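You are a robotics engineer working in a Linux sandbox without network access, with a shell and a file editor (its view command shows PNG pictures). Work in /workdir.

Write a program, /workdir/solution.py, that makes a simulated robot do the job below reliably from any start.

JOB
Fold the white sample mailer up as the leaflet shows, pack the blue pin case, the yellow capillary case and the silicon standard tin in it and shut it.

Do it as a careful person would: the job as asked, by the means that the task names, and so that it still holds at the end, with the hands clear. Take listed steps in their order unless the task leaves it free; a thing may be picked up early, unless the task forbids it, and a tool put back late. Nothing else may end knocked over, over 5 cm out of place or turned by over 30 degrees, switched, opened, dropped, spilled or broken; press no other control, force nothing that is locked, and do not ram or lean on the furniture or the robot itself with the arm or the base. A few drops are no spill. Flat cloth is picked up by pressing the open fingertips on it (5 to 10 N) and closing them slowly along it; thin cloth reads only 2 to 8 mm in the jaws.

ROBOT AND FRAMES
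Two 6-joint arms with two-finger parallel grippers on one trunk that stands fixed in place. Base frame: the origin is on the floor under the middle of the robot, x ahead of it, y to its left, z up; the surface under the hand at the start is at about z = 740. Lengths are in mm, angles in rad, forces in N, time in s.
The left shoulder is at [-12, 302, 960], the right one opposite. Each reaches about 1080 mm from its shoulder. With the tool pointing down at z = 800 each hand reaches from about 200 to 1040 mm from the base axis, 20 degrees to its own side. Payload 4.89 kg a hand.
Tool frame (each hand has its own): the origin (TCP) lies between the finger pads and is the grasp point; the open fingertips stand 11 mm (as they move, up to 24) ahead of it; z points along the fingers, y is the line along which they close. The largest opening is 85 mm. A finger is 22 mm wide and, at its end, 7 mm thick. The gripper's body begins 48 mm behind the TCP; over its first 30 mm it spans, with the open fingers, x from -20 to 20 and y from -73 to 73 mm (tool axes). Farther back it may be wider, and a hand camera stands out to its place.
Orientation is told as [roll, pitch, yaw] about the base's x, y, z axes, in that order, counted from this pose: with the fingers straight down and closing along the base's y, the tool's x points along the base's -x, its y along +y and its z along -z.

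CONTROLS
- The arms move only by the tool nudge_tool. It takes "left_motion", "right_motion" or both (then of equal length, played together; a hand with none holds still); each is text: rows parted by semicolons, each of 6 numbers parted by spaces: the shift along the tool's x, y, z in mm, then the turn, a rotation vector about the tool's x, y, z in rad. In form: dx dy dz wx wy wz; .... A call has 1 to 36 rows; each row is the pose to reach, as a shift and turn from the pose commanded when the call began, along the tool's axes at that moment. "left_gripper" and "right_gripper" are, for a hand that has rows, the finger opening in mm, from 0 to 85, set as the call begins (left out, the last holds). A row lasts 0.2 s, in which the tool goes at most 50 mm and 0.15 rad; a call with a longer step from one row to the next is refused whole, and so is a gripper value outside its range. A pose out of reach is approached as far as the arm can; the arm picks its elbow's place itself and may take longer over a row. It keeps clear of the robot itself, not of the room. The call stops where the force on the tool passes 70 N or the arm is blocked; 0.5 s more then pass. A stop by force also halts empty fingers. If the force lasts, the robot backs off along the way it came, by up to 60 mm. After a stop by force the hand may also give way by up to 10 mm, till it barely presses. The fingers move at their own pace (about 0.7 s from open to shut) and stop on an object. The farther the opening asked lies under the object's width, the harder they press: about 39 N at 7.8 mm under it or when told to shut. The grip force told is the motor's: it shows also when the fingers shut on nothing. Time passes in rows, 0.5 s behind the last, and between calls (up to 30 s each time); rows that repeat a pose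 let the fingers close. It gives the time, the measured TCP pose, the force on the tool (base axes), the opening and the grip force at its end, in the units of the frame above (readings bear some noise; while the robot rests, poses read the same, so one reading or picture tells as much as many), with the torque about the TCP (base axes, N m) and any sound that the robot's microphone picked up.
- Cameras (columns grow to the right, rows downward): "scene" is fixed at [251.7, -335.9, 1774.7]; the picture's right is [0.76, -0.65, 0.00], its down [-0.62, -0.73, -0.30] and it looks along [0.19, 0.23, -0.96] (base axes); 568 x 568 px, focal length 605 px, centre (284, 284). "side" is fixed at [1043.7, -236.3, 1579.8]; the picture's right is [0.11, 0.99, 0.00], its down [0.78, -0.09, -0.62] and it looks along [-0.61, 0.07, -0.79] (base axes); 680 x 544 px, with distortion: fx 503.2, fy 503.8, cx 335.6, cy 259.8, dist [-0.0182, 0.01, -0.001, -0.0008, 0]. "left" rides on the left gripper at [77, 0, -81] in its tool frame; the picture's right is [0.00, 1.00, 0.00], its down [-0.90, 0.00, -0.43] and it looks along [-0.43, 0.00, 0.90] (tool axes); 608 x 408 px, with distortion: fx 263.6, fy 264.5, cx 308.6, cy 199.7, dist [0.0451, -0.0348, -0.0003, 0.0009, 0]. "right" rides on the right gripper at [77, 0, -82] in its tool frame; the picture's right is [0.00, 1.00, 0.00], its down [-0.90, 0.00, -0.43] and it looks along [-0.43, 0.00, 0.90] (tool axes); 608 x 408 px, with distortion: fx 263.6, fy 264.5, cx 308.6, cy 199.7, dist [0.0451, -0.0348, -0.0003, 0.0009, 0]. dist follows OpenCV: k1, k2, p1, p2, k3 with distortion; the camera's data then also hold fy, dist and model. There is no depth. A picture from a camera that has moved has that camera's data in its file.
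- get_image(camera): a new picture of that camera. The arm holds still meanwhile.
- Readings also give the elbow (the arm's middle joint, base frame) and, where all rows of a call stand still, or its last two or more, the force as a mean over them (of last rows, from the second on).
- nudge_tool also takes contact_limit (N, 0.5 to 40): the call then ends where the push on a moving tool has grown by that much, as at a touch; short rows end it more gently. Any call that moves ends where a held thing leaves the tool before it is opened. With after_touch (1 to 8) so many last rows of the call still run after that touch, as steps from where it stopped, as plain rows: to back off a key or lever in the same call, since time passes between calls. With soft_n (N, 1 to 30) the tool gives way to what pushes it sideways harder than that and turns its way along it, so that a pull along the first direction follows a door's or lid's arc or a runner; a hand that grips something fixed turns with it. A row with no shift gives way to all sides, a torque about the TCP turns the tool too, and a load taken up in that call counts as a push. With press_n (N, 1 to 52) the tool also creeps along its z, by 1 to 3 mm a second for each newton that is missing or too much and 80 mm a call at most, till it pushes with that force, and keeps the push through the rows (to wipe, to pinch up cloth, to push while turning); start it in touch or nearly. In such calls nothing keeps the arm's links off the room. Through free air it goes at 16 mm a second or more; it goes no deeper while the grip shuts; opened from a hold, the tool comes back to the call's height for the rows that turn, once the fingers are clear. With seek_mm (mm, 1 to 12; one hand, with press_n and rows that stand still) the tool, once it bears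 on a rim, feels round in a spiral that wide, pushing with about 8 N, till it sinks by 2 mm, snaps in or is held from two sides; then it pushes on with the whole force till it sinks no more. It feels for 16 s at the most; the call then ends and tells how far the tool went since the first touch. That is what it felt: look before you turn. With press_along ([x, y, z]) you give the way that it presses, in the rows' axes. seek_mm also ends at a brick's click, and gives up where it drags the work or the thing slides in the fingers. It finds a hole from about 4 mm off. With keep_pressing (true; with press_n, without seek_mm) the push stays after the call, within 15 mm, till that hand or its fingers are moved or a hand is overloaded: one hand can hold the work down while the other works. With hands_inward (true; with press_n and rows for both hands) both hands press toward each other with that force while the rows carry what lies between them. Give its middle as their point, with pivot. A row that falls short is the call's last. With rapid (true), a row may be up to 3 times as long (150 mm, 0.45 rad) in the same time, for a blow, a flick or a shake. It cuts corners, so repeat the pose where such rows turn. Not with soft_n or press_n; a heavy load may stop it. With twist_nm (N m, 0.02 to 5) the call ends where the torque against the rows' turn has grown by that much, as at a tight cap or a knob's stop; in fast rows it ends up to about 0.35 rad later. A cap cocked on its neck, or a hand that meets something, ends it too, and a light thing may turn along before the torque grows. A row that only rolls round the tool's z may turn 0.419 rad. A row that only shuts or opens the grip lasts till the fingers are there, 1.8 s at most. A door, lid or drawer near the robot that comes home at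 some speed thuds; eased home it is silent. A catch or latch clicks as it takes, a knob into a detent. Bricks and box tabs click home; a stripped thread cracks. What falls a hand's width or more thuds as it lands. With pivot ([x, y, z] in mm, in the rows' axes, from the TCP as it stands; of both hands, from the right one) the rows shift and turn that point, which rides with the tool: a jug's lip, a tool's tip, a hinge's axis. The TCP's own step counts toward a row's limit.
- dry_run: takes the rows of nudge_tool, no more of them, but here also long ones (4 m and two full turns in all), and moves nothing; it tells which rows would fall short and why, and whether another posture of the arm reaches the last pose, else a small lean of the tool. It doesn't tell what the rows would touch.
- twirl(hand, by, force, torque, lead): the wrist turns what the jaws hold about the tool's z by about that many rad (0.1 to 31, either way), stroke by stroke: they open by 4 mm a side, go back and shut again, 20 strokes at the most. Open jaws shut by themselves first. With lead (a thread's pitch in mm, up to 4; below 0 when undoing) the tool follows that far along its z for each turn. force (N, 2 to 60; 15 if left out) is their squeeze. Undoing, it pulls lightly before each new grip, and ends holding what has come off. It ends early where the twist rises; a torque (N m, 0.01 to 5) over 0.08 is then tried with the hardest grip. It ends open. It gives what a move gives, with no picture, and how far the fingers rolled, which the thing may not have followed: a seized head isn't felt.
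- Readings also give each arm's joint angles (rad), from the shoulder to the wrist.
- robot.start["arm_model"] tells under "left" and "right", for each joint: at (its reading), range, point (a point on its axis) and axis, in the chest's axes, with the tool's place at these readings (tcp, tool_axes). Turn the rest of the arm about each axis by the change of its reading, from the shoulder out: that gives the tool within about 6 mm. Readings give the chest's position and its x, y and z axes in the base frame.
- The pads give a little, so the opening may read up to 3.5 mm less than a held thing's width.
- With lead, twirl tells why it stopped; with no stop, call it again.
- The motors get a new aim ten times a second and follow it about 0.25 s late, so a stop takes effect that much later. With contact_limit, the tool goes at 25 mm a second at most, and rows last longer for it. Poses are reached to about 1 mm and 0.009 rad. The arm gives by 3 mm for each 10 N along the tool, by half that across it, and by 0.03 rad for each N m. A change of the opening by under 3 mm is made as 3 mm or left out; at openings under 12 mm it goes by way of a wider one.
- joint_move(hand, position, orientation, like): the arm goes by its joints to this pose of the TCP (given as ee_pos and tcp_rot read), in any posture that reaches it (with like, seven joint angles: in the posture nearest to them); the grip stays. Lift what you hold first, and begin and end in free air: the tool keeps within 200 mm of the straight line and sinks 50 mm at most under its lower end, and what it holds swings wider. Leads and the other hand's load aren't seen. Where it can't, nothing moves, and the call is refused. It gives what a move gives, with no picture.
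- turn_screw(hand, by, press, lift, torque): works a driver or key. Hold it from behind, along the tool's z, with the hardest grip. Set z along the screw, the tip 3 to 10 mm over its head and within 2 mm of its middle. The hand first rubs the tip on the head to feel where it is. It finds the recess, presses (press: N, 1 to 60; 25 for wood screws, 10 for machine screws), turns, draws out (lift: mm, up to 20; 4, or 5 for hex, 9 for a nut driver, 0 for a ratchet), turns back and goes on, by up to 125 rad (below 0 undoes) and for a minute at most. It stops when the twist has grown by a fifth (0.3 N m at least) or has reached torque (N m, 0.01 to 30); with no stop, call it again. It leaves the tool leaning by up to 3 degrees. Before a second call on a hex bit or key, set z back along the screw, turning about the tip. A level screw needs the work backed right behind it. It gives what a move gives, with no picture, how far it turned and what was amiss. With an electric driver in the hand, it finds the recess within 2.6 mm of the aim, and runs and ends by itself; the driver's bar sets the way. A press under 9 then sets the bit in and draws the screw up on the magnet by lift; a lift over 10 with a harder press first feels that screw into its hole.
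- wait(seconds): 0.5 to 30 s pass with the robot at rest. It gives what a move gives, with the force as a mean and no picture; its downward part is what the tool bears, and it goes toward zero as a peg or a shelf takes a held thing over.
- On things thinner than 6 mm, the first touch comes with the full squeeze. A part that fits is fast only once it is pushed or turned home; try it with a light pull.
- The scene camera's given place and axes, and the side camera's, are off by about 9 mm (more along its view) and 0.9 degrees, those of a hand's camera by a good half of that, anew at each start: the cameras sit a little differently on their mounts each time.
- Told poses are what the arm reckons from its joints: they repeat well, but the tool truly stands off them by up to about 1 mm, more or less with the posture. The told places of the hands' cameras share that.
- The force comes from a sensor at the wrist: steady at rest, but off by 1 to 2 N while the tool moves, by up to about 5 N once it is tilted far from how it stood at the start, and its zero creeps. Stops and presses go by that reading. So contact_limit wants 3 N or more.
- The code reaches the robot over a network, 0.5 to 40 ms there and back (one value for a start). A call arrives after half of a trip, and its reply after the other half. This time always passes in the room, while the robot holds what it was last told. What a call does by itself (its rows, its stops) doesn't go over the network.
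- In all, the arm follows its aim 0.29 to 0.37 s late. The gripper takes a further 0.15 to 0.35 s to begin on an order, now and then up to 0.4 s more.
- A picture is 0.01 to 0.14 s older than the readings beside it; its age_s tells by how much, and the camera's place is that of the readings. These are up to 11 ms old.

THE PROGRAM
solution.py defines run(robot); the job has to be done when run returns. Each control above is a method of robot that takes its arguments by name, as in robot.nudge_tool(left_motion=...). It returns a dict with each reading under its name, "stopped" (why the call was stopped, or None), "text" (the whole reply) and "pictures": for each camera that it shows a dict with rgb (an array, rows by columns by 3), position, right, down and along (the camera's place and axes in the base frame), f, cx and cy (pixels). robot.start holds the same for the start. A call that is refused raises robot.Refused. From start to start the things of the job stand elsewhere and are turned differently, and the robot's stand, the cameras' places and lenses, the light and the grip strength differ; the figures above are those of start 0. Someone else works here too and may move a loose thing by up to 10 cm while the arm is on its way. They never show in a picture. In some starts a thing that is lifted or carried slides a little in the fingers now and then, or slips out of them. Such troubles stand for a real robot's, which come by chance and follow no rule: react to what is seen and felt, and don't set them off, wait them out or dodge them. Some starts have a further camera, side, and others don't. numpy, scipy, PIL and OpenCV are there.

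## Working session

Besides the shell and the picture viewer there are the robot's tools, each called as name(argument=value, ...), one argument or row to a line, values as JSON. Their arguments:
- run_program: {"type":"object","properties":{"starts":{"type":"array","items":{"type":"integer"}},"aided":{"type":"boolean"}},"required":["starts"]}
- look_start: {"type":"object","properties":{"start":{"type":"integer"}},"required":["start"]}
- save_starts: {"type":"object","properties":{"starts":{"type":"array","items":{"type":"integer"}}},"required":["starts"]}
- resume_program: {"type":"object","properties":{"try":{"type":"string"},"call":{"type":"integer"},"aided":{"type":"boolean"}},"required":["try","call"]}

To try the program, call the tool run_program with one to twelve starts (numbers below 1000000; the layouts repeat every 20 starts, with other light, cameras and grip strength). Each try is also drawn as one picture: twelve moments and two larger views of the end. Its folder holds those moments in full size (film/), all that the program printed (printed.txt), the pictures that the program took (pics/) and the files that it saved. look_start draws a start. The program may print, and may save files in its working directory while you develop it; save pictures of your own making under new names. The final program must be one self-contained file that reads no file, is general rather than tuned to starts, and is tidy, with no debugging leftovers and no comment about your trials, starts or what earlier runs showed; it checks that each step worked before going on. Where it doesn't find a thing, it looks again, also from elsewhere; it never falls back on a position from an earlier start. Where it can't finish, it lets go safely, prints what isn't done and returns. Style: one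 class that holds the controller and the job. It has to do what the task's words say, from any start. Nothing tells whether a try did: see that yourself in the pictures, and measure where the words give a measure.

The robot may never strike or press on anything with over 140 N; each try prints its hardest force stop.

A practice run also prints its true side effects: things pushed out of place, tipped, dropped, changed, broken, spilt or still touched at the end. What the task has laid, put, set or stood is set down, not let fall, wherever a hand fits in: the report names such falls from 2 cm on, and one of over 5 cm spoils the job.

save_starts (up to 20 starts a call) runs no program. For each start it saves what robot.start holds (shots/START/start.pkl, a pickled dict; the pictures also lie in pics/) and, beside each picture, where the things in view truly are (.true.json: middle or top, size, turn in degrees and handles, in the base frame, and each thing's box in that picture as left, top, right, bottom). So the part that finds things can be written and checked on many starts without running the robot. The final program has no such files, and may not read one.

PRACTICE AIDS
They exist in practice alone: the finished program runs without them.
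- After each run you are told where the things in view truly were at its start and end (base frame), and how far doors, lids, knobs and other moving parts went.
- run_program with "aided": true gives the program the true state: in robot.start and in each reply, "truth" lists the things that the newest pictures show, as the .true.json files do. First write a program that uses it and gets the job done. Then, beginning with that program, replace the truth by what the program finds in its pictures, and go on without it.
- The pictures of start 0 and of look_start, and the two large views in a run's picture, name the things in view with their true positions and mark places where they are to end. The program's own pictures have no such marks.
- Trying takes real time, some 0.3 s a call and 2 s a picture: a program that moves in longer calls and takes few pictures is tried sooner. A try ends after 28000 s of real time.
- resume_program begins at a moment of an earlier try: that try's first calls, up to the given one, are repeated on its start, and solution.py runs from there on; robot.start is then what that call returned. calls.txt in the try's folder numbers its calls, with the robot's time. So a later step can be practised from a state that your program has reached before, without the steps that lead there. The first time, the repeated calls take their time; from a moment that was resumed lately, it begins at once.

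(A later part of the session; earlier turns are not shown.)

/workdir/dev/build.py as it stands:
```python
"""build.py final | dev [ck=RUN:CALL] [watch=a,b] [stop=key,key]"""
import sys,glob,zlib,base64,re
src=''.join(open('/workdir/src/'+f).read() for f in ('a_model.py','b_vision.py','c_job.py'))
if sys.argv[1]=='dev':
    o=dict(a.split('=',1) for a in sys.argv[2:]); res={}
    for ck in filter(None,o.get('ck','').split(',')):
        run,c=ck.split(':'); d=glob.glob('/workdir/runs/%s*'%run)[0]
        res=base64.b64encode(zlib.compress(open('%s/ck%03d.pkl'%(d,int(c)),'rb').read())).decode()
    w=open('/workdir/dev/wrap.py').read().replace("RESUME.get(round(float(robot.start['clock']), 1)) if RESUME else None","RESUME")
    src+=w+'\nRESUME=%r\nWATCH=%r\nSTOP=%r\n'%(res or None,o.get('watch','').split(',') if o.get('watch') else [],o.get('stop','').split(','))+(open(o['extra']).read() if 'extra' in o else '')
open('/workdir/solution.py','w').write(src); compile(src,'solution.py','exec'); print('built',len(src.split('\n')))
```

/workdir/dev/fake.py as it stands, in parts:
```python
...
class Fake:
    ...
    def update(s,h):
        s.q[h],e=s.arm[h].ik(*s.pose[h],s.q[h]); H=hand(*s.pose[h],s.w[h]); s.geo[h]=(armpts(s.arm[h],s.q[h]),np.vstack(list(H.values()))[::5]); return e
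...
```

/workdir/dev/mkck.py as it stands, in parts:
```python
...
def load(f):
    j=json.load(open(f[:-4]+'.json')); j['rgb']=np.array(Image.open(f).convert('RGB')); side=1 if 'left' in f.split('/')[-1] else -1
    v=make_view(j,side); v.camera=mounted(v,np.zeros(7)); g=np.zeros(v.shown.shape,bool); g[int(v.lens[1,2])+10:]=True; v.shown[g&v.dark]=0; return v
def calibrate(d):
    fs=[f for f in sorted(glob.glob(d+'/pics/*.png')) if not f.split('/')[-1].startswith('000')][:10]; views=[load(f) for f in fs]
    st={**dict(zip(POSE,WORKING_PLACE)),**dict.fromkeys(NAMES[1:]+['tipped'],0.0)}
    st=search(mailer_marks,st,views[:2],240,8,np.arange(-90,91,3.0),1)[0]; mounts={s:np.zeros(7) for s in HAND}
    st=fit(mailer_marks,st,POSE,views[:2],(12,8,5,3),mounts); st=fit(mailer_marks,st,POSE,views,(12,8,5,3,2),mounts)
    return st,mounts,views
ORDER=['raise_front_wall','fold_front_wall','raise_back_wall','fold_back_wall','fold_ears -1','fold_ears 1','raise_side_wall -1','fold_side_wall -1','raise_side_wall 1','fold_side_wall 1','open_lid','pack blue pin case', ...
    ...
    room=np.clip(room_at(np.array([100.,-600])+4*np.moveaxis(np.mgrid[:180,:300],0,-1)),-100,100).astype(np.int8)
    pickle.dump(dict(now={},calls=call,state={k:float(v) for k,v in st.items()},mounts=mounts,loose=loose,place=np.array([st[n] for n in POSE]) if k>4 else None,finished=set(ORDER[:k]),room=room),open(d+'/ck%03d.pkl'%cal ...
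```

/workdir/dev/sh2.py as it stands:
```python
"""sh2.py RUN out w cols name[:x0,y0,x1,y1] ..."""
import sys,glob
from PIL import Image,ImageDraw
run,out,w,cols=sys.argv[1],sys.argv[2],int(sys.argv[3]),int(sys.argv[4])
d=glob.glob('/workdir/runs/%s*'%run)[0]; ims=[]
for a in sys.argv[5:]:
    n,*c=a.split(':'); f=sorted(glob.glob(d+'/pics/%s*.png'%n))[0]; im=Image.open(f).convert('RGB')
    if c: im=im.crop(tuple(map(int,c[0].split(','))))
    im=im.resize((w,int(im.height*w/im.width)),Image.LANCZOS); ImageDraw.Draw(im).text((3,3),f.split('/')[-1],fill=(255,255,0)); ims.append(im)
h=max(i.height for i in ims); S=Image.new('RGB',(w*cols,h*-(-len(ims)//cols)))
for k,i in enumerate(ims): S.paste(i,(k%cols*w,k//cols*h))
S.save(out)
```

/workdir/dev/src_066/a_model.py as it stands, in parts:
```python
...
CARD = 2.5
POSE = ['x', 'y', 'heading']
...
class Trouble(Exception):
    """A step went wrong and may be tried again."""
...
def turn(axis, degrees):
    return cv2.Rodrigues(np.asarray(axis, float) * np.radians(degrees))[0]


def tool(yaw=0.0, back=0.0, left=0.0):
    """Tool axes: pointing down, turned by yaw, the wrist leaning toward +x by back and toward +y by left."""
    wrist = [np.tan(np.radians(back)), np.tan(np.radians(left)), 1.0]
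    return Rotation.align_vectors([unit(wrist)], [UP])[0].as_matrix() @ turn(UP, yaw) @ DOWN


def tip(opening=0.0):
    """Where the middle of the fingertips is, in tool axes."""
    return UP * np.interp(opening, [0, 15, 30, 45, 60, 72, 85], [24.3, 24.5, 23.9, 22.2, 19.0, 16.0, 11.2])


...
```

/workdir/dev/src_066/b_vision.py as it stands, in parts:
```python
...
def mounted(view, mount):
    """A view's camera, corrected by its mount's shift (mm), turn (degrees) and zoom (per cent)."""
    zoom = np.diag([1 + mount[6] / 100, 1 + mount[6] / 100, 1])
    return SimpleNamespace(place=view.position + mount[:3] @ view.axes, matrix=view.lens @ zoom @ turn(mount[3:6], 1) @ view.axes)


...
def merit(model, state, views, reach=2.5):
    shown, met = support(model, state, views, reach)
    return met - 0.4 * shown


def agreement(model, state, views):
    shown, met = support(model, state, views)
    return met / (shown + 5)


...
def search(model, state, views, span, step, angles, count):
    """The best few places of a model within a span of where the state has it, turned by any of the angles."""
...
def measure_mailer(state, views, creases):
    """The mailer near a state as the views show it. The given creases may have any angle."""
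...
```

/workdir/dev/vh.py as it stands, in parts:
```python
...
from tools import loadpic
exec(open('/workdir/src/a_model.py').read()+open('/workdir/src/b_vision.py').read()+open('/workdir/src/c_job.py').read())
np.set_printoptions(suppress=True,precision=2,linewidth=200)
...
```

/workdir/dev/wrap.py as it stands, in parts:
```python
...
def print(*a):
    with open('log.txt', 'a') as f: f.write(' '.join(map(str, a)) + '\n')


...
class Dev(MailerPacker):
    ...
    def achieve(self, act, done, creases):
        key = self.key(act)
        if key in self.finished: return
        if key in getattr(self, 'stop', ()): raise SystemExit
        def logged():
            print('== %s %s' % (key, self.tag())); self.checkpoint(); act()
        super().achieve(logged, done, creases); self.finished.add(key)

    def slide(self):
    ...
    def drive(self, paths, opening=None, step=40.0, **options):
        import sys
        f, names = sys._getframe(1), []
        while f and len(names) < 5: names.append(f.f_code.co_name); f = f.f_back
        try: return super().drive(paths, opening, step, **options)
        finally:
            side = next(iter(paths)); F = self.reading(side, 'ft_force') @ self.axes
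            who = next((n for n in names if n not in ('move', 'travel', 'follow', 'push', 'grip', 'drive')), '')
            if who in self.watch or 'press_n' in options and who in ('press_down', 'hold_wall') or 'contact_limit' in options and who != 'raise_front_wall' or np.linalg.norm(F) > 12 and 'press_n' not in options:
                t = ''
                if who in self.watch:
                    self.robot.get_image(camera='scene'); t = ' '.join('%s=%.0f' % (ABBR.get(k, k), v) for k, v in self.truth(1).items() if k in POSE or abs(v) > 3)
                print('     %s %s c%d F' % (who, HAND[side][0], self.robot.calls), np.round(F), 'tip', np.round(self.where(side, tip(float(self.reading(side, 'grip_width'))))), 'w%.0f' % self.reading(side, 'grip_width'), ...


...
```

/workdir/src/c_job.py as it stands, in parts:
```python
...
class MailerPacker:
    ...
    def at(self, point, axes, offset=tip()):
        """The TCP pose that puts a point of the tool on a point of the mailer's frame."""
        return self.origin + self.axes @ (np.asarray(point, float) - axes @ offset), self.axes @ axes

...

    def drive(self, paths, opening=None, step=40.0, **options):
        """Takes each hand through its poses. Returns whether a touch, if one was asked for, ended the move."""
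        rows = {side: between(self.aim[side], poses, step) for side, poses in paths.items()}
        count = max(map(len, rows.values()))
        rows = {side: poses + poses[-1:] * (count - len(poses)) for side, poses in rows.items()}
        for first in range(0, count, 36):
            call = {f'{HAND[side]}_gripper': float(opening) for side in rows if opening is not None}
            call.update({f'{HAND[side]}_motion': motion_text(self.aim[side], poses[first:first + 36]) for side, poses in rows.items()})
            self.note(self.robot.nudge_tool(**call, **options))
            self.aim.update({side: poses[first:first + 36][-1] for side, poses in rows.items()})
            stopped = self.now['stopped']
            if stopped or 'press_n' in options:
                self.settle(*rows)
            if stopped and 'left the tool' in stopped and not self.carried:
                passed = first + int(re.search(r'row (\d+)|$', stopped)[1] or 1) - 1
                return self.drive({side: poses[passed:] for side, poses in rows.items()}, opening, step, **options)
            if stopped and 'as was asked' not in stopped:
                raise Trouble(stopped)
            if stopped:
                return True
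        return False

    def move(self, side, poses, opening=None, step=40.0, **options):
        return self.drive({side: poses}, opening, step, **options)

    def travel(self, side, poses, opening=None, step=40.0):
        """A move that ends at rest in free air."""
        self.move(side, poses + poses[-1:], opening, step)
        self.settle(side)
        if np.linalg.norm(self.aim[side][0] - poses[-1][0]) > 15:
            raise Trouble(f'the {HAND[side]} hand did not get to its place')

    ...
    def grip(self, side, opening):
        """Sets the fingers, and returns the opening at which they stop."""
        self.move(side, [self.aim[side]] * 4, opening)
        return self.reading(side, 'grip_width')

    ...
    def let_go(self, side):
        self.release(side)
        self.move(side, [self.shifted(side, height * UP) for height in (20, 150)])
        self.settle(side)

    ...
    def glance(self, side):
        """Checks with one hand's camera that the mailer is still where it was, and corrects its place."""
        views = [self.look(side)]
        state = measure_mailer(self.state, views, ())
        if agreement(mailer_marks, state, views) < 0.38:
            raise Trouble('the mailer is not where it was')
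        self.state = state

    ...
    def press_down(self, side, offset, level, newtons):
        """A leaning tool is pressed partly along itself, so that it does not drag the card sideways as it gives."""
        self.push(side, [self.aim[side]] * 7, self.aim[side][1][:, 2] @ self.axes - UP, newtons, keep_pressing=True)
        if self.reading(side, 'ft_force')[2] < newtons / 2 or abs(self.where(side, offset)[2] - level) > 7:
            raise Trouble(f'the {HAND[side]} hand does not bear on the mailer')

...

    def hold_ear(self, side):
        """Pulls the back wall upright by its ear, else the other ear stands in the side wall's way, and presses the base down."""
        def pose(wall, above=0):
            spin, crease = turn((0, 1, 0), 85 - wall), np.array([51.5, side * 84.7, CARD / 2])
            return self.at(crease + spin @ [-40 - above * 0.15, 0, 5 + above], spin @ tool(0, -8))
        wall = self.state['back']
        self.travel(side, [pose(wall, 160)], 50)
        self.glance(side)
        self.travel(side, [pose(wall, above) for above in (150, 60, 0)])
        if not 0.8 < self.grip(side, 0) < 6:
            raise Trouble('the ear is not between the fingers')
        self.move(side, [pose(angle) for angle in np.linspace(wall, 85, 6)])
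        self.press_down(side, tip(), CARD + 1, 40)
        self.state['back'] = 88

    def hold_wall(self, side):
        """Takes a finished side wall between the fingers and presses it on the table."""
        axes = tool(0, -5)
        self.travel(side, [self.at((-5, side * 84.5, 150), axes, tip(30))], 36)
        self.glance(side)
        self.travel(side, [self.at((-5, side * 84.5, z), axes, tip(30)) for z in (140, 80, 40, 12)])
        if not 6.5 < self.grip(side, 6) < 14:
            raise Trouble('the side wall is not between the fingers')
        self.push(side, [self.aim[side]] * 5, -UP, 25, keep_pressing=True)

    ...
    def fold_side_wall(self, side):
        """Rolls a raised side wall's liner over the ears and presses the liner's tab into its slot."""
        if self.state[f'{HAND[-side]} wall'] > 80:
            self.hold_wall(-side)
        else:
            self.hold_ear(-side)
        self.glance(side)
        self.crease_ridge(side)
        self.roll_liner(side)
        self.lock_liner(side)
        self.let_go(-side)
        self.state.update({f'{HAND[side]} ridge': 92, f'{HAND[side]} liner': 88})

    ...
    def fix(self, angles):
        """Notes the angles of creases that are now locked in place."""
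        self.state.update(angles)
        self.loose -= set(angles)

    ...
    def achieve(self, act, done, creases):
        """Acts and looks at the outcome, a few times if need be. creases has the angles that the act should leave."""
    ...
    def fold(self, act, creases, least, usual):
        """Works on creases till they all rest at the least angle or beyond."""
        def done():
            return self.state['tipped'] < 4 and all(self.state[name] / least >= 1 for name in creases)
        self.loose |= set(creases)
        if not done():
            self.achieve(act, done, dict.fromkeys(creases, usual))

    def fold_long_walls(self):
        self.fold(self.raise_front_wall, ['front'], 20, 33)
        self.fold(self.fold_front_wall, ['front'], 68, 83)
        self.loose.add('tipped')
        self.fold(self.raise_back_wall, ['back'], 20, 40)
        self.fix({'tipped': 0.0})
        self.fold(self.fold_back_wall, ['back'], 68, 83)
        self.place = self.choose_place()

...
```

```bash
cd /workdir; tail -22 runs/067_start304/log.txt | cut -c1-190 | grep -v "left the tool"; grep -l "lock_liner r .*rRid" runs/*/log.txt | tail -8; for f in $(grep -l "lock_liner r .*rRid" runs/0[3-6]*/log.txt | grep -v 067 | tail -3); do echo $f; grep -E "(roll|lock)_liner r|crease_ridge r|click" $f | sed -E 's/(Fro|Bac|l[bf]Ear|r[bf]Ear|Lid)=[-0-9]+ ?//g' | head -16 | cut -c1-150; done
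```

```text
      r c357 F [-1. 27.  1.] tip [ 21. -94.  30.] w64 
      r c357 F [-1. 27.  1.] tip [ 21. -94.  30.] w64 
      r c357 F [-1. 27.  1.] tip [ 21. -94.  30.] w64 
      r c357 F [-1. 27.  1.] tip [ 21. -94.  30.] w64 
      r c357 F [-1. 27.  1.] tip [ 21. -94.  30.] w64 
      r c357 F [-1. 27.  1.] tip [ 21. -94.  30.] w64 
      r c357 F [-1. 27.  1.] tip [ 21. -94.  30.] w64 
      r c357 F [-1. 27.  1.] tip [ 21. -94.  30.] w64 
      r c357 F [-1. 27.  1.] tip [ 21. -94.  30.] w64 
      r c357 F [-1. 27.  1.] tip [ 21. -94.  30.] w64 
      r c357 F [-1. 27.  1.] tip [ 21. -94.  30.] w64 
      r c357 F [-1. 27.  1.] tip [ 21. -94.  30.] w64 
      r c357 F [-1. 27.  1.] tip [ 21. -94.  30.] w64 
      r c357 F [-1. 27.  1.] tip [ 21. -94.  30.] w64 
     lock_liner r c358 F [-1. 27.  1.] tip [ 21. -94.  30.] w64 Bac=90 lbEar=88 lfEar=91 rbEar=90 rfEar=90 rWal=90 rRid=60 rLin=119 x=434 y=-19 heading=5
     lock_liner r c359 F [-1. 27.  1.] tip [ 21. -94.  30.] w64 Bac=90 lbEar=88 lfEar=91 rbEar=90 rfEar=90 rWal=90 rRid=60 rLin=119 x=434 y=-19 heading=5
     > c360 heard: click
     lock_liner r c361 F [ 1. 19. 39.] tip [ 23. -95.  15.] w64 Bac=90 lbEar=88 lfEar=91 rbEar=89 rfEar=89 rWal=90 rRid=86 rLin=94 x=433 y=-20 heading=4
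     lock_liner r c363 F [-1. 19. -1.] tip [ 22. -90.  19.] w52 Bac=90 lbEar=88 lfEar=91 rbEar=89 rfEar=89 rWal=90 rRid=86 rLin=94 x=433 y=-20 heading=4
     lock_liner r c365 F [-1. -1. -0.] tip [-18. -89. 105.] w22 Bac=90 lbEar=88 lfEar=91 rfEar=90 rWal=90 rRid=85 rLin=94 x=433 y=-19 heading=4
  OBS c371 t776 a0.71 429(431) -9 4 Fro=88 Bac=89 lbEar=86 lfEar=91 rbEar=90 rfEar=90 rWal=90 
END c371 t776
runs/053_start15/log.txt
runs/054_start15/log.txt
runs/055_start15/log.txt
runs/067_start304/log.txt
runs/053_start15/log.txt
     crease_ridge r c192 F [-1.  1. 20.] tip [  1. -69.  66.] w0 
     lock_liner r c201 F [-1. -0.  1.] tip [ 26. -85.  24.] w35 rWal=89 rRid=66 rLin=100 x=434 y=20 heading=-2
     lock_liner r c203 F [-1.  1.  0.] tip [ 26. -85.  22.] w14 rWal=90 rRid=67 rLin=110 x=434 y=20 heading=-2
     lock_liner r c205 F [-2. 12. -1.] tip [ 26. -88.  23.] w16 rWal=90 rRid=65 rLin=115 x=434 y=20 heading=-2
     lock_liner r c207 F [ 0. 12.  9.] tip [ 27. -88.  15.] w16 rWal=90 rRid=65 rLin=115 x=434 y=20 heading=-2
     lock_liner r c209 F [-3. 10. 21.] tip [ 26. -88.  12.] w16 rWal=90 rRid=67 rLin=113 x=434 y=20 heading=-2
     lock_liner r c211 F [-4.  9. 31.] tip [ 26. -88.  11.] w15 rWal=90 rRid=70 rLin=110 x=434 y=19 heading=-2
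     lock_liner r c213 F [-4.  8. 44.] tip [ 25. -88.   9.] w15 rWal=90 rRid=79 rLin=101 x=435 y=19 heading=-2
     lock_liner r c215 F [-0. -1.  0.] tip [ 26. -86.  14.] w14 rWal=90 rRid=76 rLin=103 x=435 y=19 heading=-2
     lock_liner r c217 F [-0. -2.  0.] tip [ 25. -86.  15.] w30 rWal=90 rRid=75 rLin=104 x=435 y=19 heading=-2
     lock_liner r c219 F [ 1. -1.  1.] tip [-17. -85. 104.] w30 rWal=90 rRid=75 rLin=104 x=435 y=19 heading=-2
runs/054_start15/log.txt
     crease_ridge r c187 F [0. 0. 0.] tip [  -1. -239.   32.] w0 x=436 y=19 heading=1
     crease_ridge r c189 F [ 1. -1. -1.] tip [  0. -98.  87.] w0 rWal=84 rRid=13 rLin=7 x=436 y=19 heading=1
     crease_ridge r c191 F [  4. -23.  24.] tip [  5. -74.  70.] w0 rWal=89 rRid=95 rLin=8 x=438 y=20 heading=2
     crease_ridge r c193 F [1. 0. 0.] tip [   1. -130.   79.] w0 rWal=50 rRid=51 rLin=5 x=438 y=20 heading=2
     crease_ridge r c195 F [ 1.  0. -0.] tip [   1. -141.  119.] w0 rRid=48 rLin=5 x=438 y=20 heading=2
     roll_liner r c198 F [-1. -6. 11.] tip [  2. -81.  51.] w37 
     lock_liner r c202 F [-3.  4.  2.] tip [ 25. -84.  27.] w35 rWal=89 rRid=96 rLin=66 x=439 y=18 heading=2
     lock_liner r c204 F [-3.  6.  6.] tip [ 25. -83.  27.] w18 rWal=89 rRid=78 rLin=92 x=439 y=17 heading=2
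     lock_liner r c207 F [-3. 13.  7.] tip [ 26. -88.  27.] w16 rWal=90 rRid=70 rLin=107 x=439 y=17 heading=2
     lock_liner r c208 F [-3. 13.  7.] tip [ 26. -88.  27.] w16 rWal=90 rRid=70 rLin=107 x=439 y=17 heading=2
     lock_liner r c210 F [-1. 10.  8.] tip [ 27. -89.  21.] w15 rWal=90 rRid=70 rLin=109 x=439 y=17 heading=2
     > c211 heard: click
     lock_liner r c212 F [-2.  6. 21.] tip [ 26. -89.   9.] w14 rWal=90 rRid=91 rLin=89 x=439 y=17 heading=2
     lock_liner r c214 F [-3.  8. 32.] tip [ 26. -90.   9.] w14 rWal=90 rRid=95 rLin=86 x=439 y=17 heading=2
     lock_liner r c216 F [-6.  6. 45.] tip [ 26. -90.   8.] w14 rWal=90 rRid=95 rLin=86 x=439 y=17 heading=2
     lock_liner r c218 F [-0. -1.  1.] tip [ 26. -87.  12.] w14 rWal=90 rRid=93 rLin=86 x=439 y=17 heading=2
runs/055_start15/log.txt
     crease_ridge r c183 F [  1. -24.  26.] tip [  4. -74.  70.] w0 
     lock_liner r c192 F [-5.  6.  5.] tip [ 22. -83.  23.] w35 rWal=89 rRid=96 rLin=66 x=440 y=18 heading=2
     lock_liner r c195 F [-3. 14. 10.] tip [ 24. -92.  22.] w24 rWal=90 rRid=70 rLin=108 x=440 y=17 heading=2
     lock_liner r c196 F [-3. 14. 10.] tip [ 24. -92.  22.] w24 rWal=90 rRid=70 rLin=108 x=440 y=17 heading=2
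     > c197 heard: click
     lock_liner r c198 F [-2.  9.  7.] tip [ 25. -94.  15.] w24 rWal=90 rRid=81 rLin=99 x=440 y=17 heading=2
     lock_liner r c200 F [-3.  8. 24.] tip [ 24. -94.  10.] w23 rWal=90 rRid=95 rLin=86 x=440 y=17 heading=2
     lock_liner r c202 F [-4.  6. 39.] tip [ 24. -93.   9.] w23 rWal=90 rRid=95 rLin=86 x=440 y=17 heading=2
     lock_liner r c204 F [ 0. -2.  1.] tip [ 24. -91.  15.] w22 rWal=90 rRid=93 rLin=86 x=440 y=17 heading=2
     lock_liner r c206 F [-0. -1.  1.] tip [-16. -83. 104.] w22 rWal=90 rRid=93 rLin=86 x=440 y=17 heading=2
     > c248 heard: click
```

```bash
cd /workdir; for f in runs/064*/log.txt; do echo -n "$(dirname $f | sed 's/.*start//') "; awk '/== fold_side_wall -1/{p=1} /== raise_side_wall 1/{p=0} p' $f | grep -E "glr|click|OBS" | cut -c1-75 | sed -E 's/ (Fro|Bac|l[bf]Ear|r[bf]Ear)=.*//; s/ +/ /g' | tr '\n' '|'; echo; done; grep -h "OBS" runs/064*/log.txt | grep "rWal=[23]" | sed -E 's/.*(Fro=[0-9]+).*(Bac=[0-9]+).*(rWal=[0-9]+).*/\1 \2 \3/' | tr '\n' ';'
```

```text
200  glr c161 t399 a0.65 415 -23 4 | > c175 heard: click| OBS c183 t445 a0.67 416 -23 4|
201  glr c161 t393 a0.75 418 -5 3 | > c175 heard: click| OBS c183 t438 a0.68 419 -1 3|
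202  glr c161 t394 a0.80 422 -2 1 | > c175 heard: click| OBS c183 t439 a0.73 421 -14 1|
203  glr c161 t399 a0.62 438 -42 1 | > c175 heard: click| OBS c183 t445 a0.65 440 -43 1|
208  glr c161 t399 a0.59 440 10 -0 | > c175 heard: click| OBS c183 t444 a0.64 442 8 1|
211  glr c161 t387 a0.70 437 -5 1 | > c175 heard: click| OBS c183 t433 a0.70 439 -3 1|
212  glr c161 t395 a0.60 435 19 1 | > c175 heard: click| OBS c183 t443 a0.70 436 17 2|
213  glr c161 t399 a0.63 435 -11 -0 | > c175 heard: click| OBS c183 t444 a0.72 436 -15 1|
215  glr c161 t386 a0.74 433 15 1 | > c175 heard: click| OBS c183 t430 a0.75 434 2 2|
216  glr c161 t400 a0.62 392 29 -2 | > c175 heard: click| OBS c183 t446 a0.65 393 28 -1|
218  glr c161 t391 a0.69 416 -32 7 | > c175 heard: click| OBS c183 t436 a0.73 416 -26 7|
219  glr c161 t400 a0.63 445 69 2 | > c175 heard: click| OBS c183 t446 a0.69 448 58 3|
Fro=84 Bac=74 rWal=32;Fro=84 Bac=75 rWal=31;Fro=84 Bac=74 rWal=32;Fro=85 Bac=71 rWal=32;Fro=85 Bac=72 rWal=31;Fro=84 Bac=74 rWal=31;Fro=85 Bac=74 rWal=31;Fro=85 Bac=74 rWal=31;Fro=84 Bac=75 rWal=31;Fro=84 Bac=74 rWal=29;Fro=84 Bac=73 rWal=32;Fro=84 Bac=73 rWal=32;
```

```bash
cd /workdir; for f in runs/064*/log.txt runs/06[01]*/log.txt; do echo -n "$(dirname $f | sed 's/.*start//') "; awk '/== fold_side_wall -1/{exit} /^==/{k=$2} /OBS/{print k,$0}' $f | sed -E 's/^(raise_|fold_)?([a-z]).*OBS.*Fro=([0-9()]+)( Bac=([0-9()]+))?.*/\2:\3\/\5/' | grep -v OBS | tr '\n' ' '; echo; done | head -30; cat > /tmp/m.py <<'E'
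import sys; sys.argv=['x']; exec(open('/workdir/dev/mkck.py').read().split("if __name__")[0])
d='/workdir/runs/066_start304'; st,mounts,views=calibrate(d)
for pic,loose,up in ((55,['front'],{'front':33}),(76,['front'],{'front':83}),(96,['front','back','tipped'],{}),(116,['front','back','tipped'],{}),(135,['front','back','tipped'],{'back':40}),(149,['front','back'],{}),(166,['front','back'],{'back':83}),(177,['front','back'],{})):
    V=[load(glob.glob(d+'/pics/%03d_*.png'%p)[0]) for p in (pic,pic+1)]
    for v in V: v.camera=mounted(v,mounts[v.hand])
    st.update(up); st=max([measure_mailer(t,V,loose) for t in search(mailer_marks,st,V,132,6,np.arange(-45,46,3.0),2)],key=lambda t:merit(mailer_marks,t,V))
    print(pic,{k:round(st[k]) for k in POSE+loose},round(agreement(mailer_marks,st,V),2))
E
python3 /tmp/m.py; python3 dev/sh2.py 066_start304 /tmp/a.png 330 4 077:250,40,608,300 080 097:250,40,608,300 100 117:250,40,608,300 120 136:250,40,608,300 143
```

```text
200 f:30/ f:84/ b:83/39 b:83/84 s:82/78 e:74/75 e:80/74 s:84/74 
201 f:31/ f:83/ b:82/39 b:82/84 s:81/82 e:73/74 e:79/75 s:84/75 
202 f:32/ f:83/ b:83/40 b:83/83 s:83/78 e:74/75 e:80/74 s:84/74 
203 f:30/ f:84/ b:83/39 b:83/81 s:81/76 e:75/72 e:79/71 s:85/71 
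208 f:31/ f:84/ b:82/40 b:83/82 s:83/80 e:74/71 e:78/72 s:85/72 
211 f:31/ f:83/ b:81/41 b:82/83 s:82/81 e:74/73 e:79/74 s:84/74 
212 f:31/ f:83/ b:82/40 b:83/83 s:82/81 e:74/74 e:79/74 s:85/74 
213 f:31/ f:84/ b:84/39 b:83/84 s:83/83 e:74/75 e:79/74 s:85/74 
215 f:31/ f:83/ b:83/39 b:83/84 s:82/79 e:74/72 e:80/74 s:84/75 
216 f:31/ f:83/ b:82/39 b:83/83 s:82/80 e:74/73 e:79/75 s:84/74 
218 f:31/ f:83/ b:84/39 b:83/84 s:83/78 e:75/74 e:79/73 s:84/73 
219 f:32/ f:84/ b:82/39 b:82/84 s:81/80 e:74/73 e:78/72 s:84/73 
101 s:90/89 o:90/90 p:90/90 p:90/90 p:90/90 w:90/91 w:90/91 t:93/87 s:89/91 
124 f:31/ f:83/ b:82/40 b:82/84 s:82/78 e:74/73 e:80/74 s:85/74 
125 f:31/ f:83/ b:82/39 b:82/83 s:82/78 e:73/73 e:79/73 s:84/73 
126 f:31/ f:84/ b:84/39 b:84/82 s:83/80 e:75/71 e:79/72 s:85/73 
127 f:31/ f:84/ b:83/39 b:84/83 s:84/80 e:75/72 e:79/70 s:85/71 
129 f:32/ f:83/ b:82/39 b:83/83 s:82/80 e:74/75 e:80/74 s:84/74 
130 f:31/ f:84/ b:84/39 b:84/83 s:84/75 e:75/70 e:79/74 s:85/74 
132 f:31/ f:84/ b:81/40 b:83/82 s:82/80 e:75/71 e:81/72 s:84/72 
133 f:30/ f:85/ b:84/39 b:83/84 s:83/79 e:74/74 e:80/75 s:85/75 
134 f:32/ f:83/ b:81/40 b:82/82 s:82/79 e:74/74 e:79/74 s:84/74 
135 f:5/ f:39/ f:83/ b:82/38 b:82/84 s:82/74 e:74/73 e:78/73 s:84/73 
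137 f:32/ f:84/ b:84/38 b:83/84 s:83/83 e:74/73 e:79/75 s:85/75 
139 f:31/ f:84/ b:83/39 b:83/83 s:83/82 e:75/73 e:79/72 s:85/72 
55 {'x': 386, 'y': 11, 'heading': -8, 'front': 31} 0.79
76 {'x': 385, 'y': 11, 'heading': -8, 'front': 83} 0.82
96 {'x': 379, 'y': 13, 'heading': -7, 'front': 74, 'back': 8, 'tipped': 8} 0.83
116 {'x': 370, 'y': 15, 'heading': -5, 'front': 73, 'back': 38, 'tipped': 38} 0.78
135 {'x': 366, 'y': 15, 'heading': -5, 'front': 77, 'back': 42, 'tipped': 2} 0.76
149 {'x': 366, 'y': 15, 'heading': -5, 'front': 77, 'back': 42} 0.76
166 {'x': 366, 'y': 15, 'heading': -5, 'front': 78, 'back': 85} 0.68
177 {'x': 423, 'y': -11, 'heading': 0, 'front': 81, 'back': 77} 0.57
```

View /tmp/a.png

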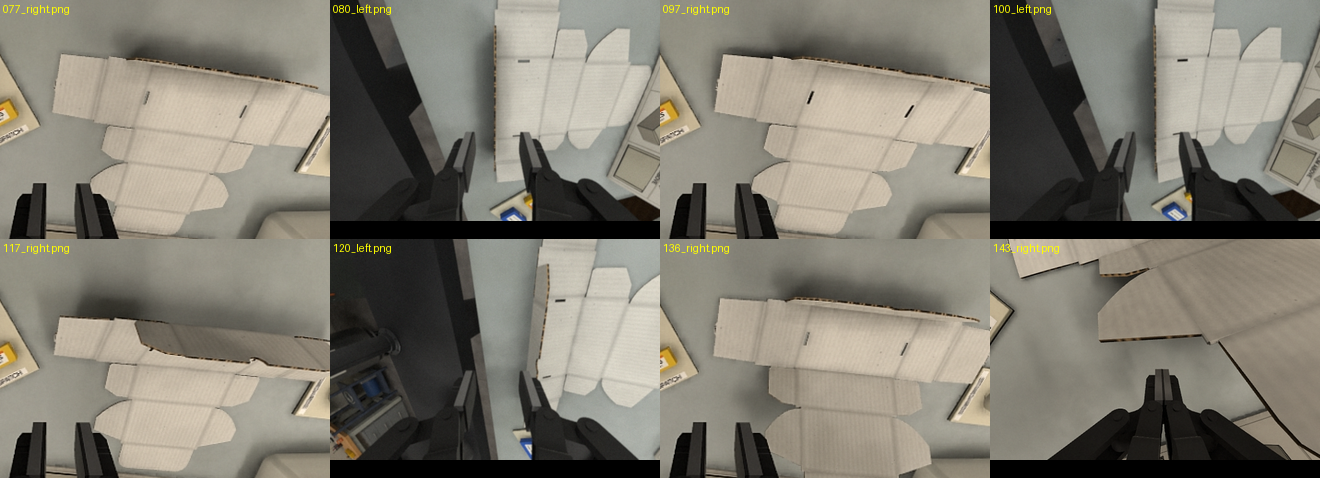

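```bash
cd /workdir; python3 - <<'E'
p='src/c_job.py'; s=open(p).read()
a=s.index("    def hold_ear(self, side):"); b=s.index("    def hold_wall(self, side):")
s=s[:a]+'''    def hold_ear(self, side, name):
        """Pulls a long wall upright by its ear, else its other ear stands in the side wall's way, and presses the base down."""
        def pose(wall, above=0):
            spin, crease = turn((0, end, 0), 85 - wall), np.array([end * 51.5, side * 84.7, CARD / 2])
            return self.at(crease + spin @ [-end * 40 - above * 0.15, 0, 5 + above], spin @ tool(0, -8))
        wall, end = self.state[name], 1 if name == 'back' else -1
        self.travel(side, [pose(wall, 160)], 50)
        self.glance(side)
        self.travel(side, [pose(wall, above) for above in (150, 60, 0)])
        if not 0.8 < self.grip(side, 0) < 6:
            raise Trouble('the ear is not between the fingers')
        self.move(side, [pose(angle) for angle in np.linspace(wall, 85, 6)])
        self.press_down(side, tip(), CARD + 1, 40)
        self.state[name] = 88

'''+s[b:]
s=s.replace("""            self.hold_ear(-side)
""","""            self.hold_ear(-side, 'back')
            if self.state['front'] < 82.5:
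                self.let_go(-side)
                self.state['back'] = 85
                self.hold_ear(-side, 'front')
""")
s=s.replace("""        self.fix({'tipped': 0.0})
""","""        self.fix({'tipped': 0.0})
        self.fold(self.fold_front_wall, ['front'], 78, 83)
""")
s=s.replace('''    def drive(self, paths, opening=None, step=40.0, **options):
        """Takes each hand through its poses. Returns whether a touch, if one was asked for, ended the move."""
''','''    def drive(self, paths, opening=None, step=40.0, resumes=30, **options):
        """Takes each hand through its poses. Returns whether a touch, if one was asked for, ended the move.

        A flap that slides off the fingers ends a call as a lost load does. The move is then resumed."""
''')
s=s.replace("'left the tool' in stopped and not self.carried:","'left the tool' in stopped and not self.carried and resumes:")
s=s.replace("opening, step, **options)\n            if stopped and 'as was asked'","opening, step, resumes - 1, **options)\n            if stopped and 'as was asked'")
open(p,'w').write(s)
w=open('dev/wrap.py').read()
w=w.replace("def drive(self, paths, opening=None, step=40.0, **options):","def drive(self, paths, opening=None, step=40.0, resumes=30, **options):").replace("super().drive(paths, opening, step, **options)","super().drive(paths, opening, step, resumes, **options)")
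w=w.replace("            if who in self.watch or","            if resumes < 30: pass\n            elif who in self.watch or")
w=w.replace("super().achieve(logged, done, creases); self.finished.add(key)","super().achieve(logged, done, creases)\n        if key != 'fold_front_wall': self.finished.add(key)")
open('dev/wrap.py','w').write(w)
m=open('dev/mkck.py').read().replace("finished=set(ORDER[:k])","finished=set(ORDER[:k])-({'fold_front_wall'} if k<4 else set())")
open('dev/mkck.py','w').write(m)
E
grep -n "resumes" src/c_job.py; python3 dev/build.py dev ck=066_start304:196 watch=crease_ridge,lock_liner,hold_ear "stop=raise_side_wall 1"
```

```text
113:    def drive(self, paths, opening=None, step=40.0, resumes=30, **options):
128:            if stopped and 'left the tool' in stopped and not self.carried and resumes:
130:                return self.drive({side: poses[passed:] for side, poses in rows.items()}, opening, step, resumes - 1, **options)
built 1444
```

resume_program(
  try="066_start304",
  call=196,
  aided=true,
)

```text
start 304: the program ran to its end; ended at 590 s after 56 calls; force stops 0; side effects: none; picture: runs/068_start304/film.png
truly, at the start (base frame, mm): white sample mailer middle [388.0, 11.0, 741.0], turned -98.0 degrees; blue pin case middle [342.0, -365.0, 756.0], turned 118.0 degrees; white sample mailer inside top [392.0, 10.0, 743.0], turned -98.0 degrees; yellow capillary case middle [412.0, -327.0, 756.0], turned 118.0 degrees; silicon standard tin middle [465.0, 296.0, 756.0], turned -7.0 degrees; lint-free cloth middle [616.0, -598.0, 851.0], its own corners [[711.0, -662.0, 851.0], [681.0, -508.0, 852.0], [526.0, -536.0, 853.0], [557.0, -690.0, 851.0]], 100% lying open; white sample mailer left lid wing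 middle [570.0, 88.0, 741.0], turned to 0.0 degrees (shut 90.0, open 0.0); white sample mailer left back ear middle [487.0, 106.0, 741.0], turned to 0.0 degrees (shut 90.0, open 0.0); standards board middle [464.0, 286.0, 744.0], turned -7.0 degrees; white sample mailer left wall top middle [411.0, 169.0, 741.0], turned to -0.0 degrees (shut 90.0, open 0.0); white sample mailer left inner wall middle [416.0, 205.0, 741.0], turned to -0.0 degrees (shut 90.0, open 0.0); sponge middle [810.0, -600.0, 866.0]; white sample mailer left outer wall middle [406.0, 132.0, 741.0], turned to -0.0 degrees (shut 90.0, open 0.0); white sample mailer lid middle [556.0, -13.0, 741.0], turned to -0.0 degrees (shut 90.0, open 0.0); white sample mailer back wall middle [473.0, -1.0, 741.0], turned to -0.0 degrees (shut 90.0, open 0.0); white sample mailer tuck flap middle [635.0, -24.0, 741.0], turned to -0.0 degrees (shut 90.0, open 0.0)
truly, at the end (base frame, mm): white sample mailer middle [422.0, -9.0, 741.0], turned -90.0 degrees; blue pin case middle [342.0, -366.0, 756.0], turned 117.0 degrees; white sample mailer inside top [426.0, -9.0, 743.0], turned -90.0 degrees; yellow capillary case middle [413.0, -329.0, 756.0], turned 117.0 degrees; silicon standard tin middle [465.0, 296.0, 756.0], turned -7.0 degrees; white sample mailer left lid wing middle [476.0, 93.0, 859.0], turned to 0.0 degrees (shut 90.0, open 0.0); white sample mailer right lid wing middle [477.0, -111.0, 859.0], turned to 1.3 degrees (shut 90.0, open 0.0); white sample mailer tuck flap middle [479.0, -9.0, 940.0], turned to -0.1 degrees (shut 90.0, open 0.0); white sample mailer right wall top middle [423.0, -94.0, 809.0], turned to 90.5 degrees (shut 90.0, open 0.0); white sample mailer lid middle [477.0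, -9.0, 859.0], turned to -0.1 degrees (shut 90.0, open 0.0); white sample mailer left front ear middle [392.0, 76.0, 775.0], turned to 90.3 degrees (shut 90.0, open 0.0); white sample mailer right outer wall middle [423.0, -98.0, 776.0], turned to 89.6 degrees (shut 90.0, open 0.0); white sample mailer right front ear middle [393.0, -94.0, 775.0], turned to 89.4 degrees (shut 90.0, open 0.0); white sample mailer left inner wall middle [421.0, 187.0, 742.0], turned to 0.3 degrees (shut 90.0, open 0.0); white sample mailer right inner wall middle [423.0, -90.0, 776.0], turned to 88.9 degrees (shut 90.0, open 0.0); white sample mailer left back ear middle [451.0, 78.0, 775.0], turned to 84.9 degrees (shut 90.0, open 0.0)
truly, parts that move: white sample mailer left lid wing turns from 90 (shut) to 0 (open) degrees: 0 at the start, 0 to 0 on the way, 0 at the end; white sample mailer left back ear turns from 90 (shut) to 0 (open) degrees: 0 at the start, 0 to 89.6 on the way, 84.9 at the end; white sample mailer left wall top turns from 90 (shut) to 0 (open) degrees: -0 at the start, -0 to 0.2 on the way, 0.2 at the end; white sample mailer left inner wall turns from 90 (shut) to 0 (open) degrees: -0 at the start, -0 to 0.3 on the way, 0.3 at the end; white sample mailer left outer wall turns from 90 (shut) to 0 (open) degrees: -0 at the start, -0 to 0.4 on the way, -0 at the end; white sample mailer lid turns from 90 (shut) to 0 (open) degrees: -0 at the start, -0.1 to -0 on the way, -0.1 at the end; white sample mailer back wall turns from 90 (shut) to 0 (open) degrees: -0 at the start, -0 to 89.2 on the way, 88.4 at the end; white sample mailer tuck flap turns from 90 (shut) to 0 (open) degrees: -0 at the start, -0.1 to -0 on the way, -0.1 at the end
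```

```bash
cd /workdir; cut -c1-170 $(ls -d runs/* | tail -1)/log.txt | sed 's/ Lid=[-0-9]*//; s/Fro=/F/; s/Bac=/B/' | head -50
```

```text
== fold_side_wall -1 c196 t519
     hold_ear l c198 F [ 0. -0.  0.] tip [ 14.  85. 176.] w50 F79 B76 lbEar=85 lfEar=92 x=418 y=-11 heading=0
  gll c199 t521 a0.67 416(418) -10 0 
     hold_ear l c201 F [ 1. -1.  1.] tip [12. 85. 16.] w50 F79 B76 lbEar=85 lfEar=92 rbEar=83 rfEar=90 x=418 y=-11 heading=0
     hold_ear l c203 F [ 0. -1.  1.] tip [12. 85. 13.] w3 F79 B76 lbEar=90 lfEar=92 rbEar=83 rfEar=90 x=419 y=-10 heading=0
     hold_ear l c205 F [ 1. -1.  0.] tip [11. 85.  6.] w3 F79 B85 lbEar=89 lfEar=92 rbEar=83 rfEar=90 x=420 y=-11 heading=1
     press_down l c206 F [-9.  5. 41.] tip [13. 85.  3.] w3 
     hold_ear l c211 F [ 1. -1. -0.] tip [-53.  85. 170.] w50 F79 B85 lbEar=85 lfEar=92 rfEar=90 x=422 y=-12 heading=1
  gll c212 t536 a0.67 420(422) -11 1 
     hold_ear l c214 F [ 0. -1.  0.] tip [-13.  84.  14.] w50 F79 B85 lbEar=85 lfEar=92 rbEar=83 rfEar=90 x=422 y=-12 heading=1
     hold_ear l c216 F [ 0. -1.  0.] tip [-12.  84.  10.] w3 F79 B85 lbEar=85 lfEar=90 rbEar=83 rfEar=90 x=422 y=-12 heading=1
     hold_ear l c218 F [ 0. -1.  1.] tip [-12.  85.   6.] w3 F85 B83 lbEar=85 lfEar=90 rbEar=83 rfEar=90 x=421 y=-11 heading=1
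     press_down l c219 F [-7.  5. 40.] tip [-11.  85.   3.] w3 
  glr c220 t545 a0.70 420(422) -11 0 
     crease_ridge r c222 F [-0.  0.  1.] tip [  -1. -239.   31.] w0 F89 B83 lbEar=85 lfEar=90 x=422 y=-11 heading=1
     crease_ridge r c224 F [-1. -1.  1.] tip [  0. -98.  87.] w0 F89 lbEar=85 lfEar=90 rbEar=88 rfEar=90 rWal=85 rRid=12 rLin=9 x=422 y=-11 heading=1
     crease_ridge r c226 F [-1.  1. 12.] tip [  1. -70.  64.] w0 F89 lbEar=85 lfEar=90 rbEar=90 rfEar=90 rWal=90 rRid=89 rLin=42 x=422 y=-12 heading=1
     crease_ridge r c228 F [-1.  1.  1.] tip [   0. -130.   79.] w0 F89 lbEar=85 lfEar=90 rbEar=84 rfEar=90 rWal=49 rRid=46 rLin=18 x=422 y=-12 heading=1
     crease_ridge r c230 F [-1.  0.  0.] tip [  -0. -141.  120.] w0 F89 B83 lbEar=85 lfEar=90 rWal=48 rRid=45 rLin=18 x=422 y=-12 heading=1
     lock_liner r c237 F [-2.  1.  1.] tip [ 24. -84.  19.] w35 F89 B83 lbEar=85 lfEar=90 rbEar=89 rfEar=89 rWal=89 rRid=90 rLin=75 x=423 y=-12 heading=1
     > c238 stopped in row 6 (right hand): the held thing left the tool; the commanded pose is now the measured one
     lock_liner r c240 F [-1.  8. -2.] tip [ 24. -94.  25.] w23 F89 lbEar=85 lfEar=90 rbEar=90 rfEar=90 rWal=90 rRid=70 rLin=110 x=423 y=-13 heading=1
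     > c241 heard: click
     lock_liner r c242 F [-6.  4. 41.] tip [ 24. -94.   9.] w22 F89 B84 lbEar=85 lfEar=90 rbEar=89 rfEar=89 rWal=90 rRid=91 rLin=89 x=423 y=-13 heading=1
     lock_liner r c244 F [-1. -1. -0.] tip [ 24. -90.  16.] w22 F89 lbEar=85 lfEar=90 rbEar=89 rfEar=89 rWal=90 rRid=90 rLin=89 x=423 y=-13 heading=1
     lock_liner r c246 F [-1. -1. -0.] tip [-17. -82. 105.] w22 F89 B88 lbEar=85 lfEar=90 rfEar=89 rWal=90 rRid=90 rLin=89 x=423 y=-13 heading=1
  OBS c252 t590 a0.69 420(422) -9 0 F88 B89 lbEar=87 lfEar=90 rbEar=85 rfEar=90 rWal=90 
END c252 t590
```

```bash
cd /workdir; python3 dev/build.py dev ck=066_start305:355 watch=drag_inward,shut_lid
```

```text
built 1444
```

resume_program(
  try="066_start305",
  call=355,
  aided=true,
)

```text
start 305: the program ran to its end; ended at 979 s after 41 calls; force stops 0; side effects: none; picture: runs/069_start305/film.png
truly, at the start (base frame, mm): white sample mailer middle [476.0, -92.0, 741.0], turned -90.0 degrees; blue pin case middle [529.0, -408.0, 756.0], turned -79.0 degrees; white sample mailer inside top [480.0, -92.0, 743.0], turned -90.0 degrees; yellow capillary case middle [451.0, -424.0, 756.0], turned -79.0 degrees; silicon standard tin middle [550.0, 295.0, 756.0], turned -22.0 degrees; white sample mailer left back ear middle [559.0, 16.0, 741.0], turned to 0.0 degrees (shut 90.0, open 0.0); white sample mailer left lid wing middle [644.0, 11.0, 741.0], turned to 0.0 degrees (shut 90.0, open 0.0); white sample mailer left outer wall middle [475.0, 31.0, 741.0], turned to -0.0 degrees (shut 90.0, open 0.0); white sample mailer left wall top middle [475.0, 68.0, 741.0], turned to -0.0 degrees (shut 90.0, open 0.0); white sample mailer back wall middle [561.0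, -91.0, 741.0], turned to -0.0 degrees (shut 90.0, open 0.0); white sample mailer left inner wall middle [474.0, 104.0, 741.0], turned to -0.0 degrees (shut 90.0, open 0.0); white sample mailer lid middle [645.0, -91.0, 741.0], turned to -0.0 degrees (shut 90.0, open 0.0); dispatch board middle [485.0, -417.0, 744.0], turned -79.0 degrees; white sample mailer left front ear middle [391.0, 15.0, 741.0], turned to -0.0 degrees (shut 90.0, open 0.0); lint-free cloth middle [716.0, -648.0, 851.0], its own corners [[811.0, -712.0, 851.0], [781.0, -558.0, 852.0], [626.0, -586.0, 853.0], [657.0, -740.0, 851.0]], 100% lying open; white sample mailer right inner wall middle [477.0, -288.0, 741.0], turned to -0.0 degrees (shut 90.0, open 0.0)
truly, at the end (base frame, mm): white sample mailer middle [437.0, 2.0, 741.0], turned -87.0 degrees; blue pin case middle [439.0, 29.0, 751.0], turned -1.0 degrees; white sample mailer inside top [441.0, 3.0, 743.0], turned -87.0 degrees; yellow capillary case middle [416.0, -3.0, 765.0], turned -100.0 degrees; silicon standard tin middle [461.0, 27.0, 767.0], turned -22.0 degrees; white sample mailer right wall top middle [441.0, -83.0, 809.0], turned to 92.4 degrees (shut 90.0, open 0.0); white sample mailer left wall top middle [432.0, 87.0, 809.0], turned to 93.0 degrees (shut 90.0, open 0.0); white sample mailer right lid wing middle [442.0, -72.0, 784.0], turned to 94.9 degrees (shut 90.0, open 0.0); white sample mailer left lid wing middle [434.0, 78.0, 784.0], turned to 94.0 degrees (shut 90.0, open 0.0); white sample mailer right outer wall middle [441.0, -86.0, 776.0], turned to 89.6 degrees (shut 90.0, open 0.0); white sample mailer right front ear middle [412.0, -84.0, 774.0], turned to 89.5 degrees (shut 90.0, open 0.0); white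 sample mailer left outer wall middle [432.0, 91.0, 776.0], turned to 89.6 degrees (shut 90.0, open 0.0); white sample mailer right inner wall middle [441.0, -79.0, 776.0], turned to 87.0 degrees (shut 90.0, open 0.0); white sample mailer left front ear middle [403.0, 86.0, 774.0], turned to 89.4 degrees (shut 90.0, open 0.0); white sample mailer left inner wall middle [433.0, 84.0, 776.0], turned to 86.4 degrees (shut 90.0, open 0.0); white sample mailer left back ear middle [461.0, 89.0, 774.0], turned to 89.5 degrees (shut 90.0, open 0.0)
truly, parts that move: white sample mailer left back ear turns from 90 (shut) to 0 (open) degrees: 0 at the start, -7.8 to 153.9 on the way, 89.5 at the end; white sample mailer left lid wing turns from 90 (shut) to 0 (open) degrees: 0 at the start, -1.3 to 168.5 on the way, 94 at the end; white sample mailer left outer wall turns from 90 (shut) to 0 (open) degrees: -0 at the start, -0.2 to 90.4 on the way, 89.6 at the end; white sample mailer left wall top turns from 90 (shut) to 0 (open) degrees: -0 at the start, -0.4 to 99.1 on the way, 93 at the end; white sample mailer back wall turns from 90 (shut) to 0 (open) degrees: -0 at the start, -0 to 140 on the way, 91 at the end; white sample mailer left inner wall turns from 90 (shut) to 0 (open) degrees: -0 at the start, -0 to 109.6 on the way, 86.4 at the end; white sample mailer lid turns from 90 (shut) to 0 (open) degrees: -0 at the start, -48.8 to 89.4 on the way, 89.4 at the end; white sample mailer left front ear turns from 90 (shut) to 0 (open) degrees: -0 at the start, -21.3 to 158.4 on the way, 89.4 at the end
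```

```bash
cd /workdir; d=$(ls -d runs/* | tail -1); cut -c1-150 $d/log.txt | sed -E 's/(Fro|Bac|[lr][bf]Ear|[lr]Rid|[lr]Lin|[lr]Wal)=[-0-9]+ ?//g' | head -50; ls $d/pics/*.png | xargs -n1 basename | tr '\n' ' '
```

```text
== shut_lid c355 t885
  item silico c358 t890 None None ([461.0, 5.0, 767.0], -21.0, 0)
Something in the box is in the way of the lid.
  glr c360 t893 a0.53 438 4 3 
     press_down r c362 F [-2. -3. 28.] tip [-12. -91.  68.] w61 
     drag_inward l c364 F [-1. -1. -0.] tip [-29. -59.  50.] w0 Lid=-18 rWin=95 
     drag_inward l c366 F [-1. -1. -1.] tip [-28. -60.  28.] w0 Lid=-18 rWin=95 rLin=
     drag_inward l c368 F [-2. -5.  8.] tip [-27. -37.  28.] w0 rWin=95 rLin=
     drag_inward l c370 F [-1. -1. -0.] tip [-29.  60. 171.] w0 Tuc=53 lWin=94 rWin=95 
     > c371 stopped in row 3 (right hand): the held thing left the tool; the commanded pose is now the measured one
  OBS c375 t914 a0.61 438 4 3 Lid=-20 Tuc=55 lWin=93 rWin=95 
  item silico c378 t949 None None ([461.0, 28.0, 767.0], -22.0, 0)
  gll c380 t952 a0.57 439(437) 4 3 
     press_down l c382 F [-4.  2. 28.] tip [-11.  90.  68.] w62 
  glr c383 t956 a0.56 439(437) 3 3 
     shut_lid r c385 F [ 0. -0.  1.] tip [110. -16. 199.] w50 Lid=-18 Tuc=53 lWin=94 rWin=95 x
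     shut_lid r c387 F [-1. -1.  3.] tip [-17. -14.  90.] w50 Lid=56 Tuc=115 lWin=94 rWin=95 
     shut_lid r c389 F [ 1. -0.  4.] tip [-30. -14.  78.] w50 Lid=89 Tuc=90 lWin=94 rWin=95 x
     shut_lid r c391 F [1. 0. 0.] tip [-30. -15. 136.] w50 Lid=89 Tuc=90 lWin=94 x=437
     > c392 stopped in row 4 (left hand): the held thing left the tool; the commanded pose is now the measured one
  OBS c396 t978 a0.75 438 3 3 Lid=89 Tuc=93 lWin=112(94) rWin=108(95) 
The mailer is folded, packed and shut.
END c396 t978
407_left.png 410_right.png 414_scene.png 416_scene.png 418_scene.png 420_scene.png 424_left.png 425_right.png 427_left.png 430_left.png 433_right.png 436_scene.png 438_scene.png 440_scene.png 442_scene.png 446_left.png 447_right.png 
```

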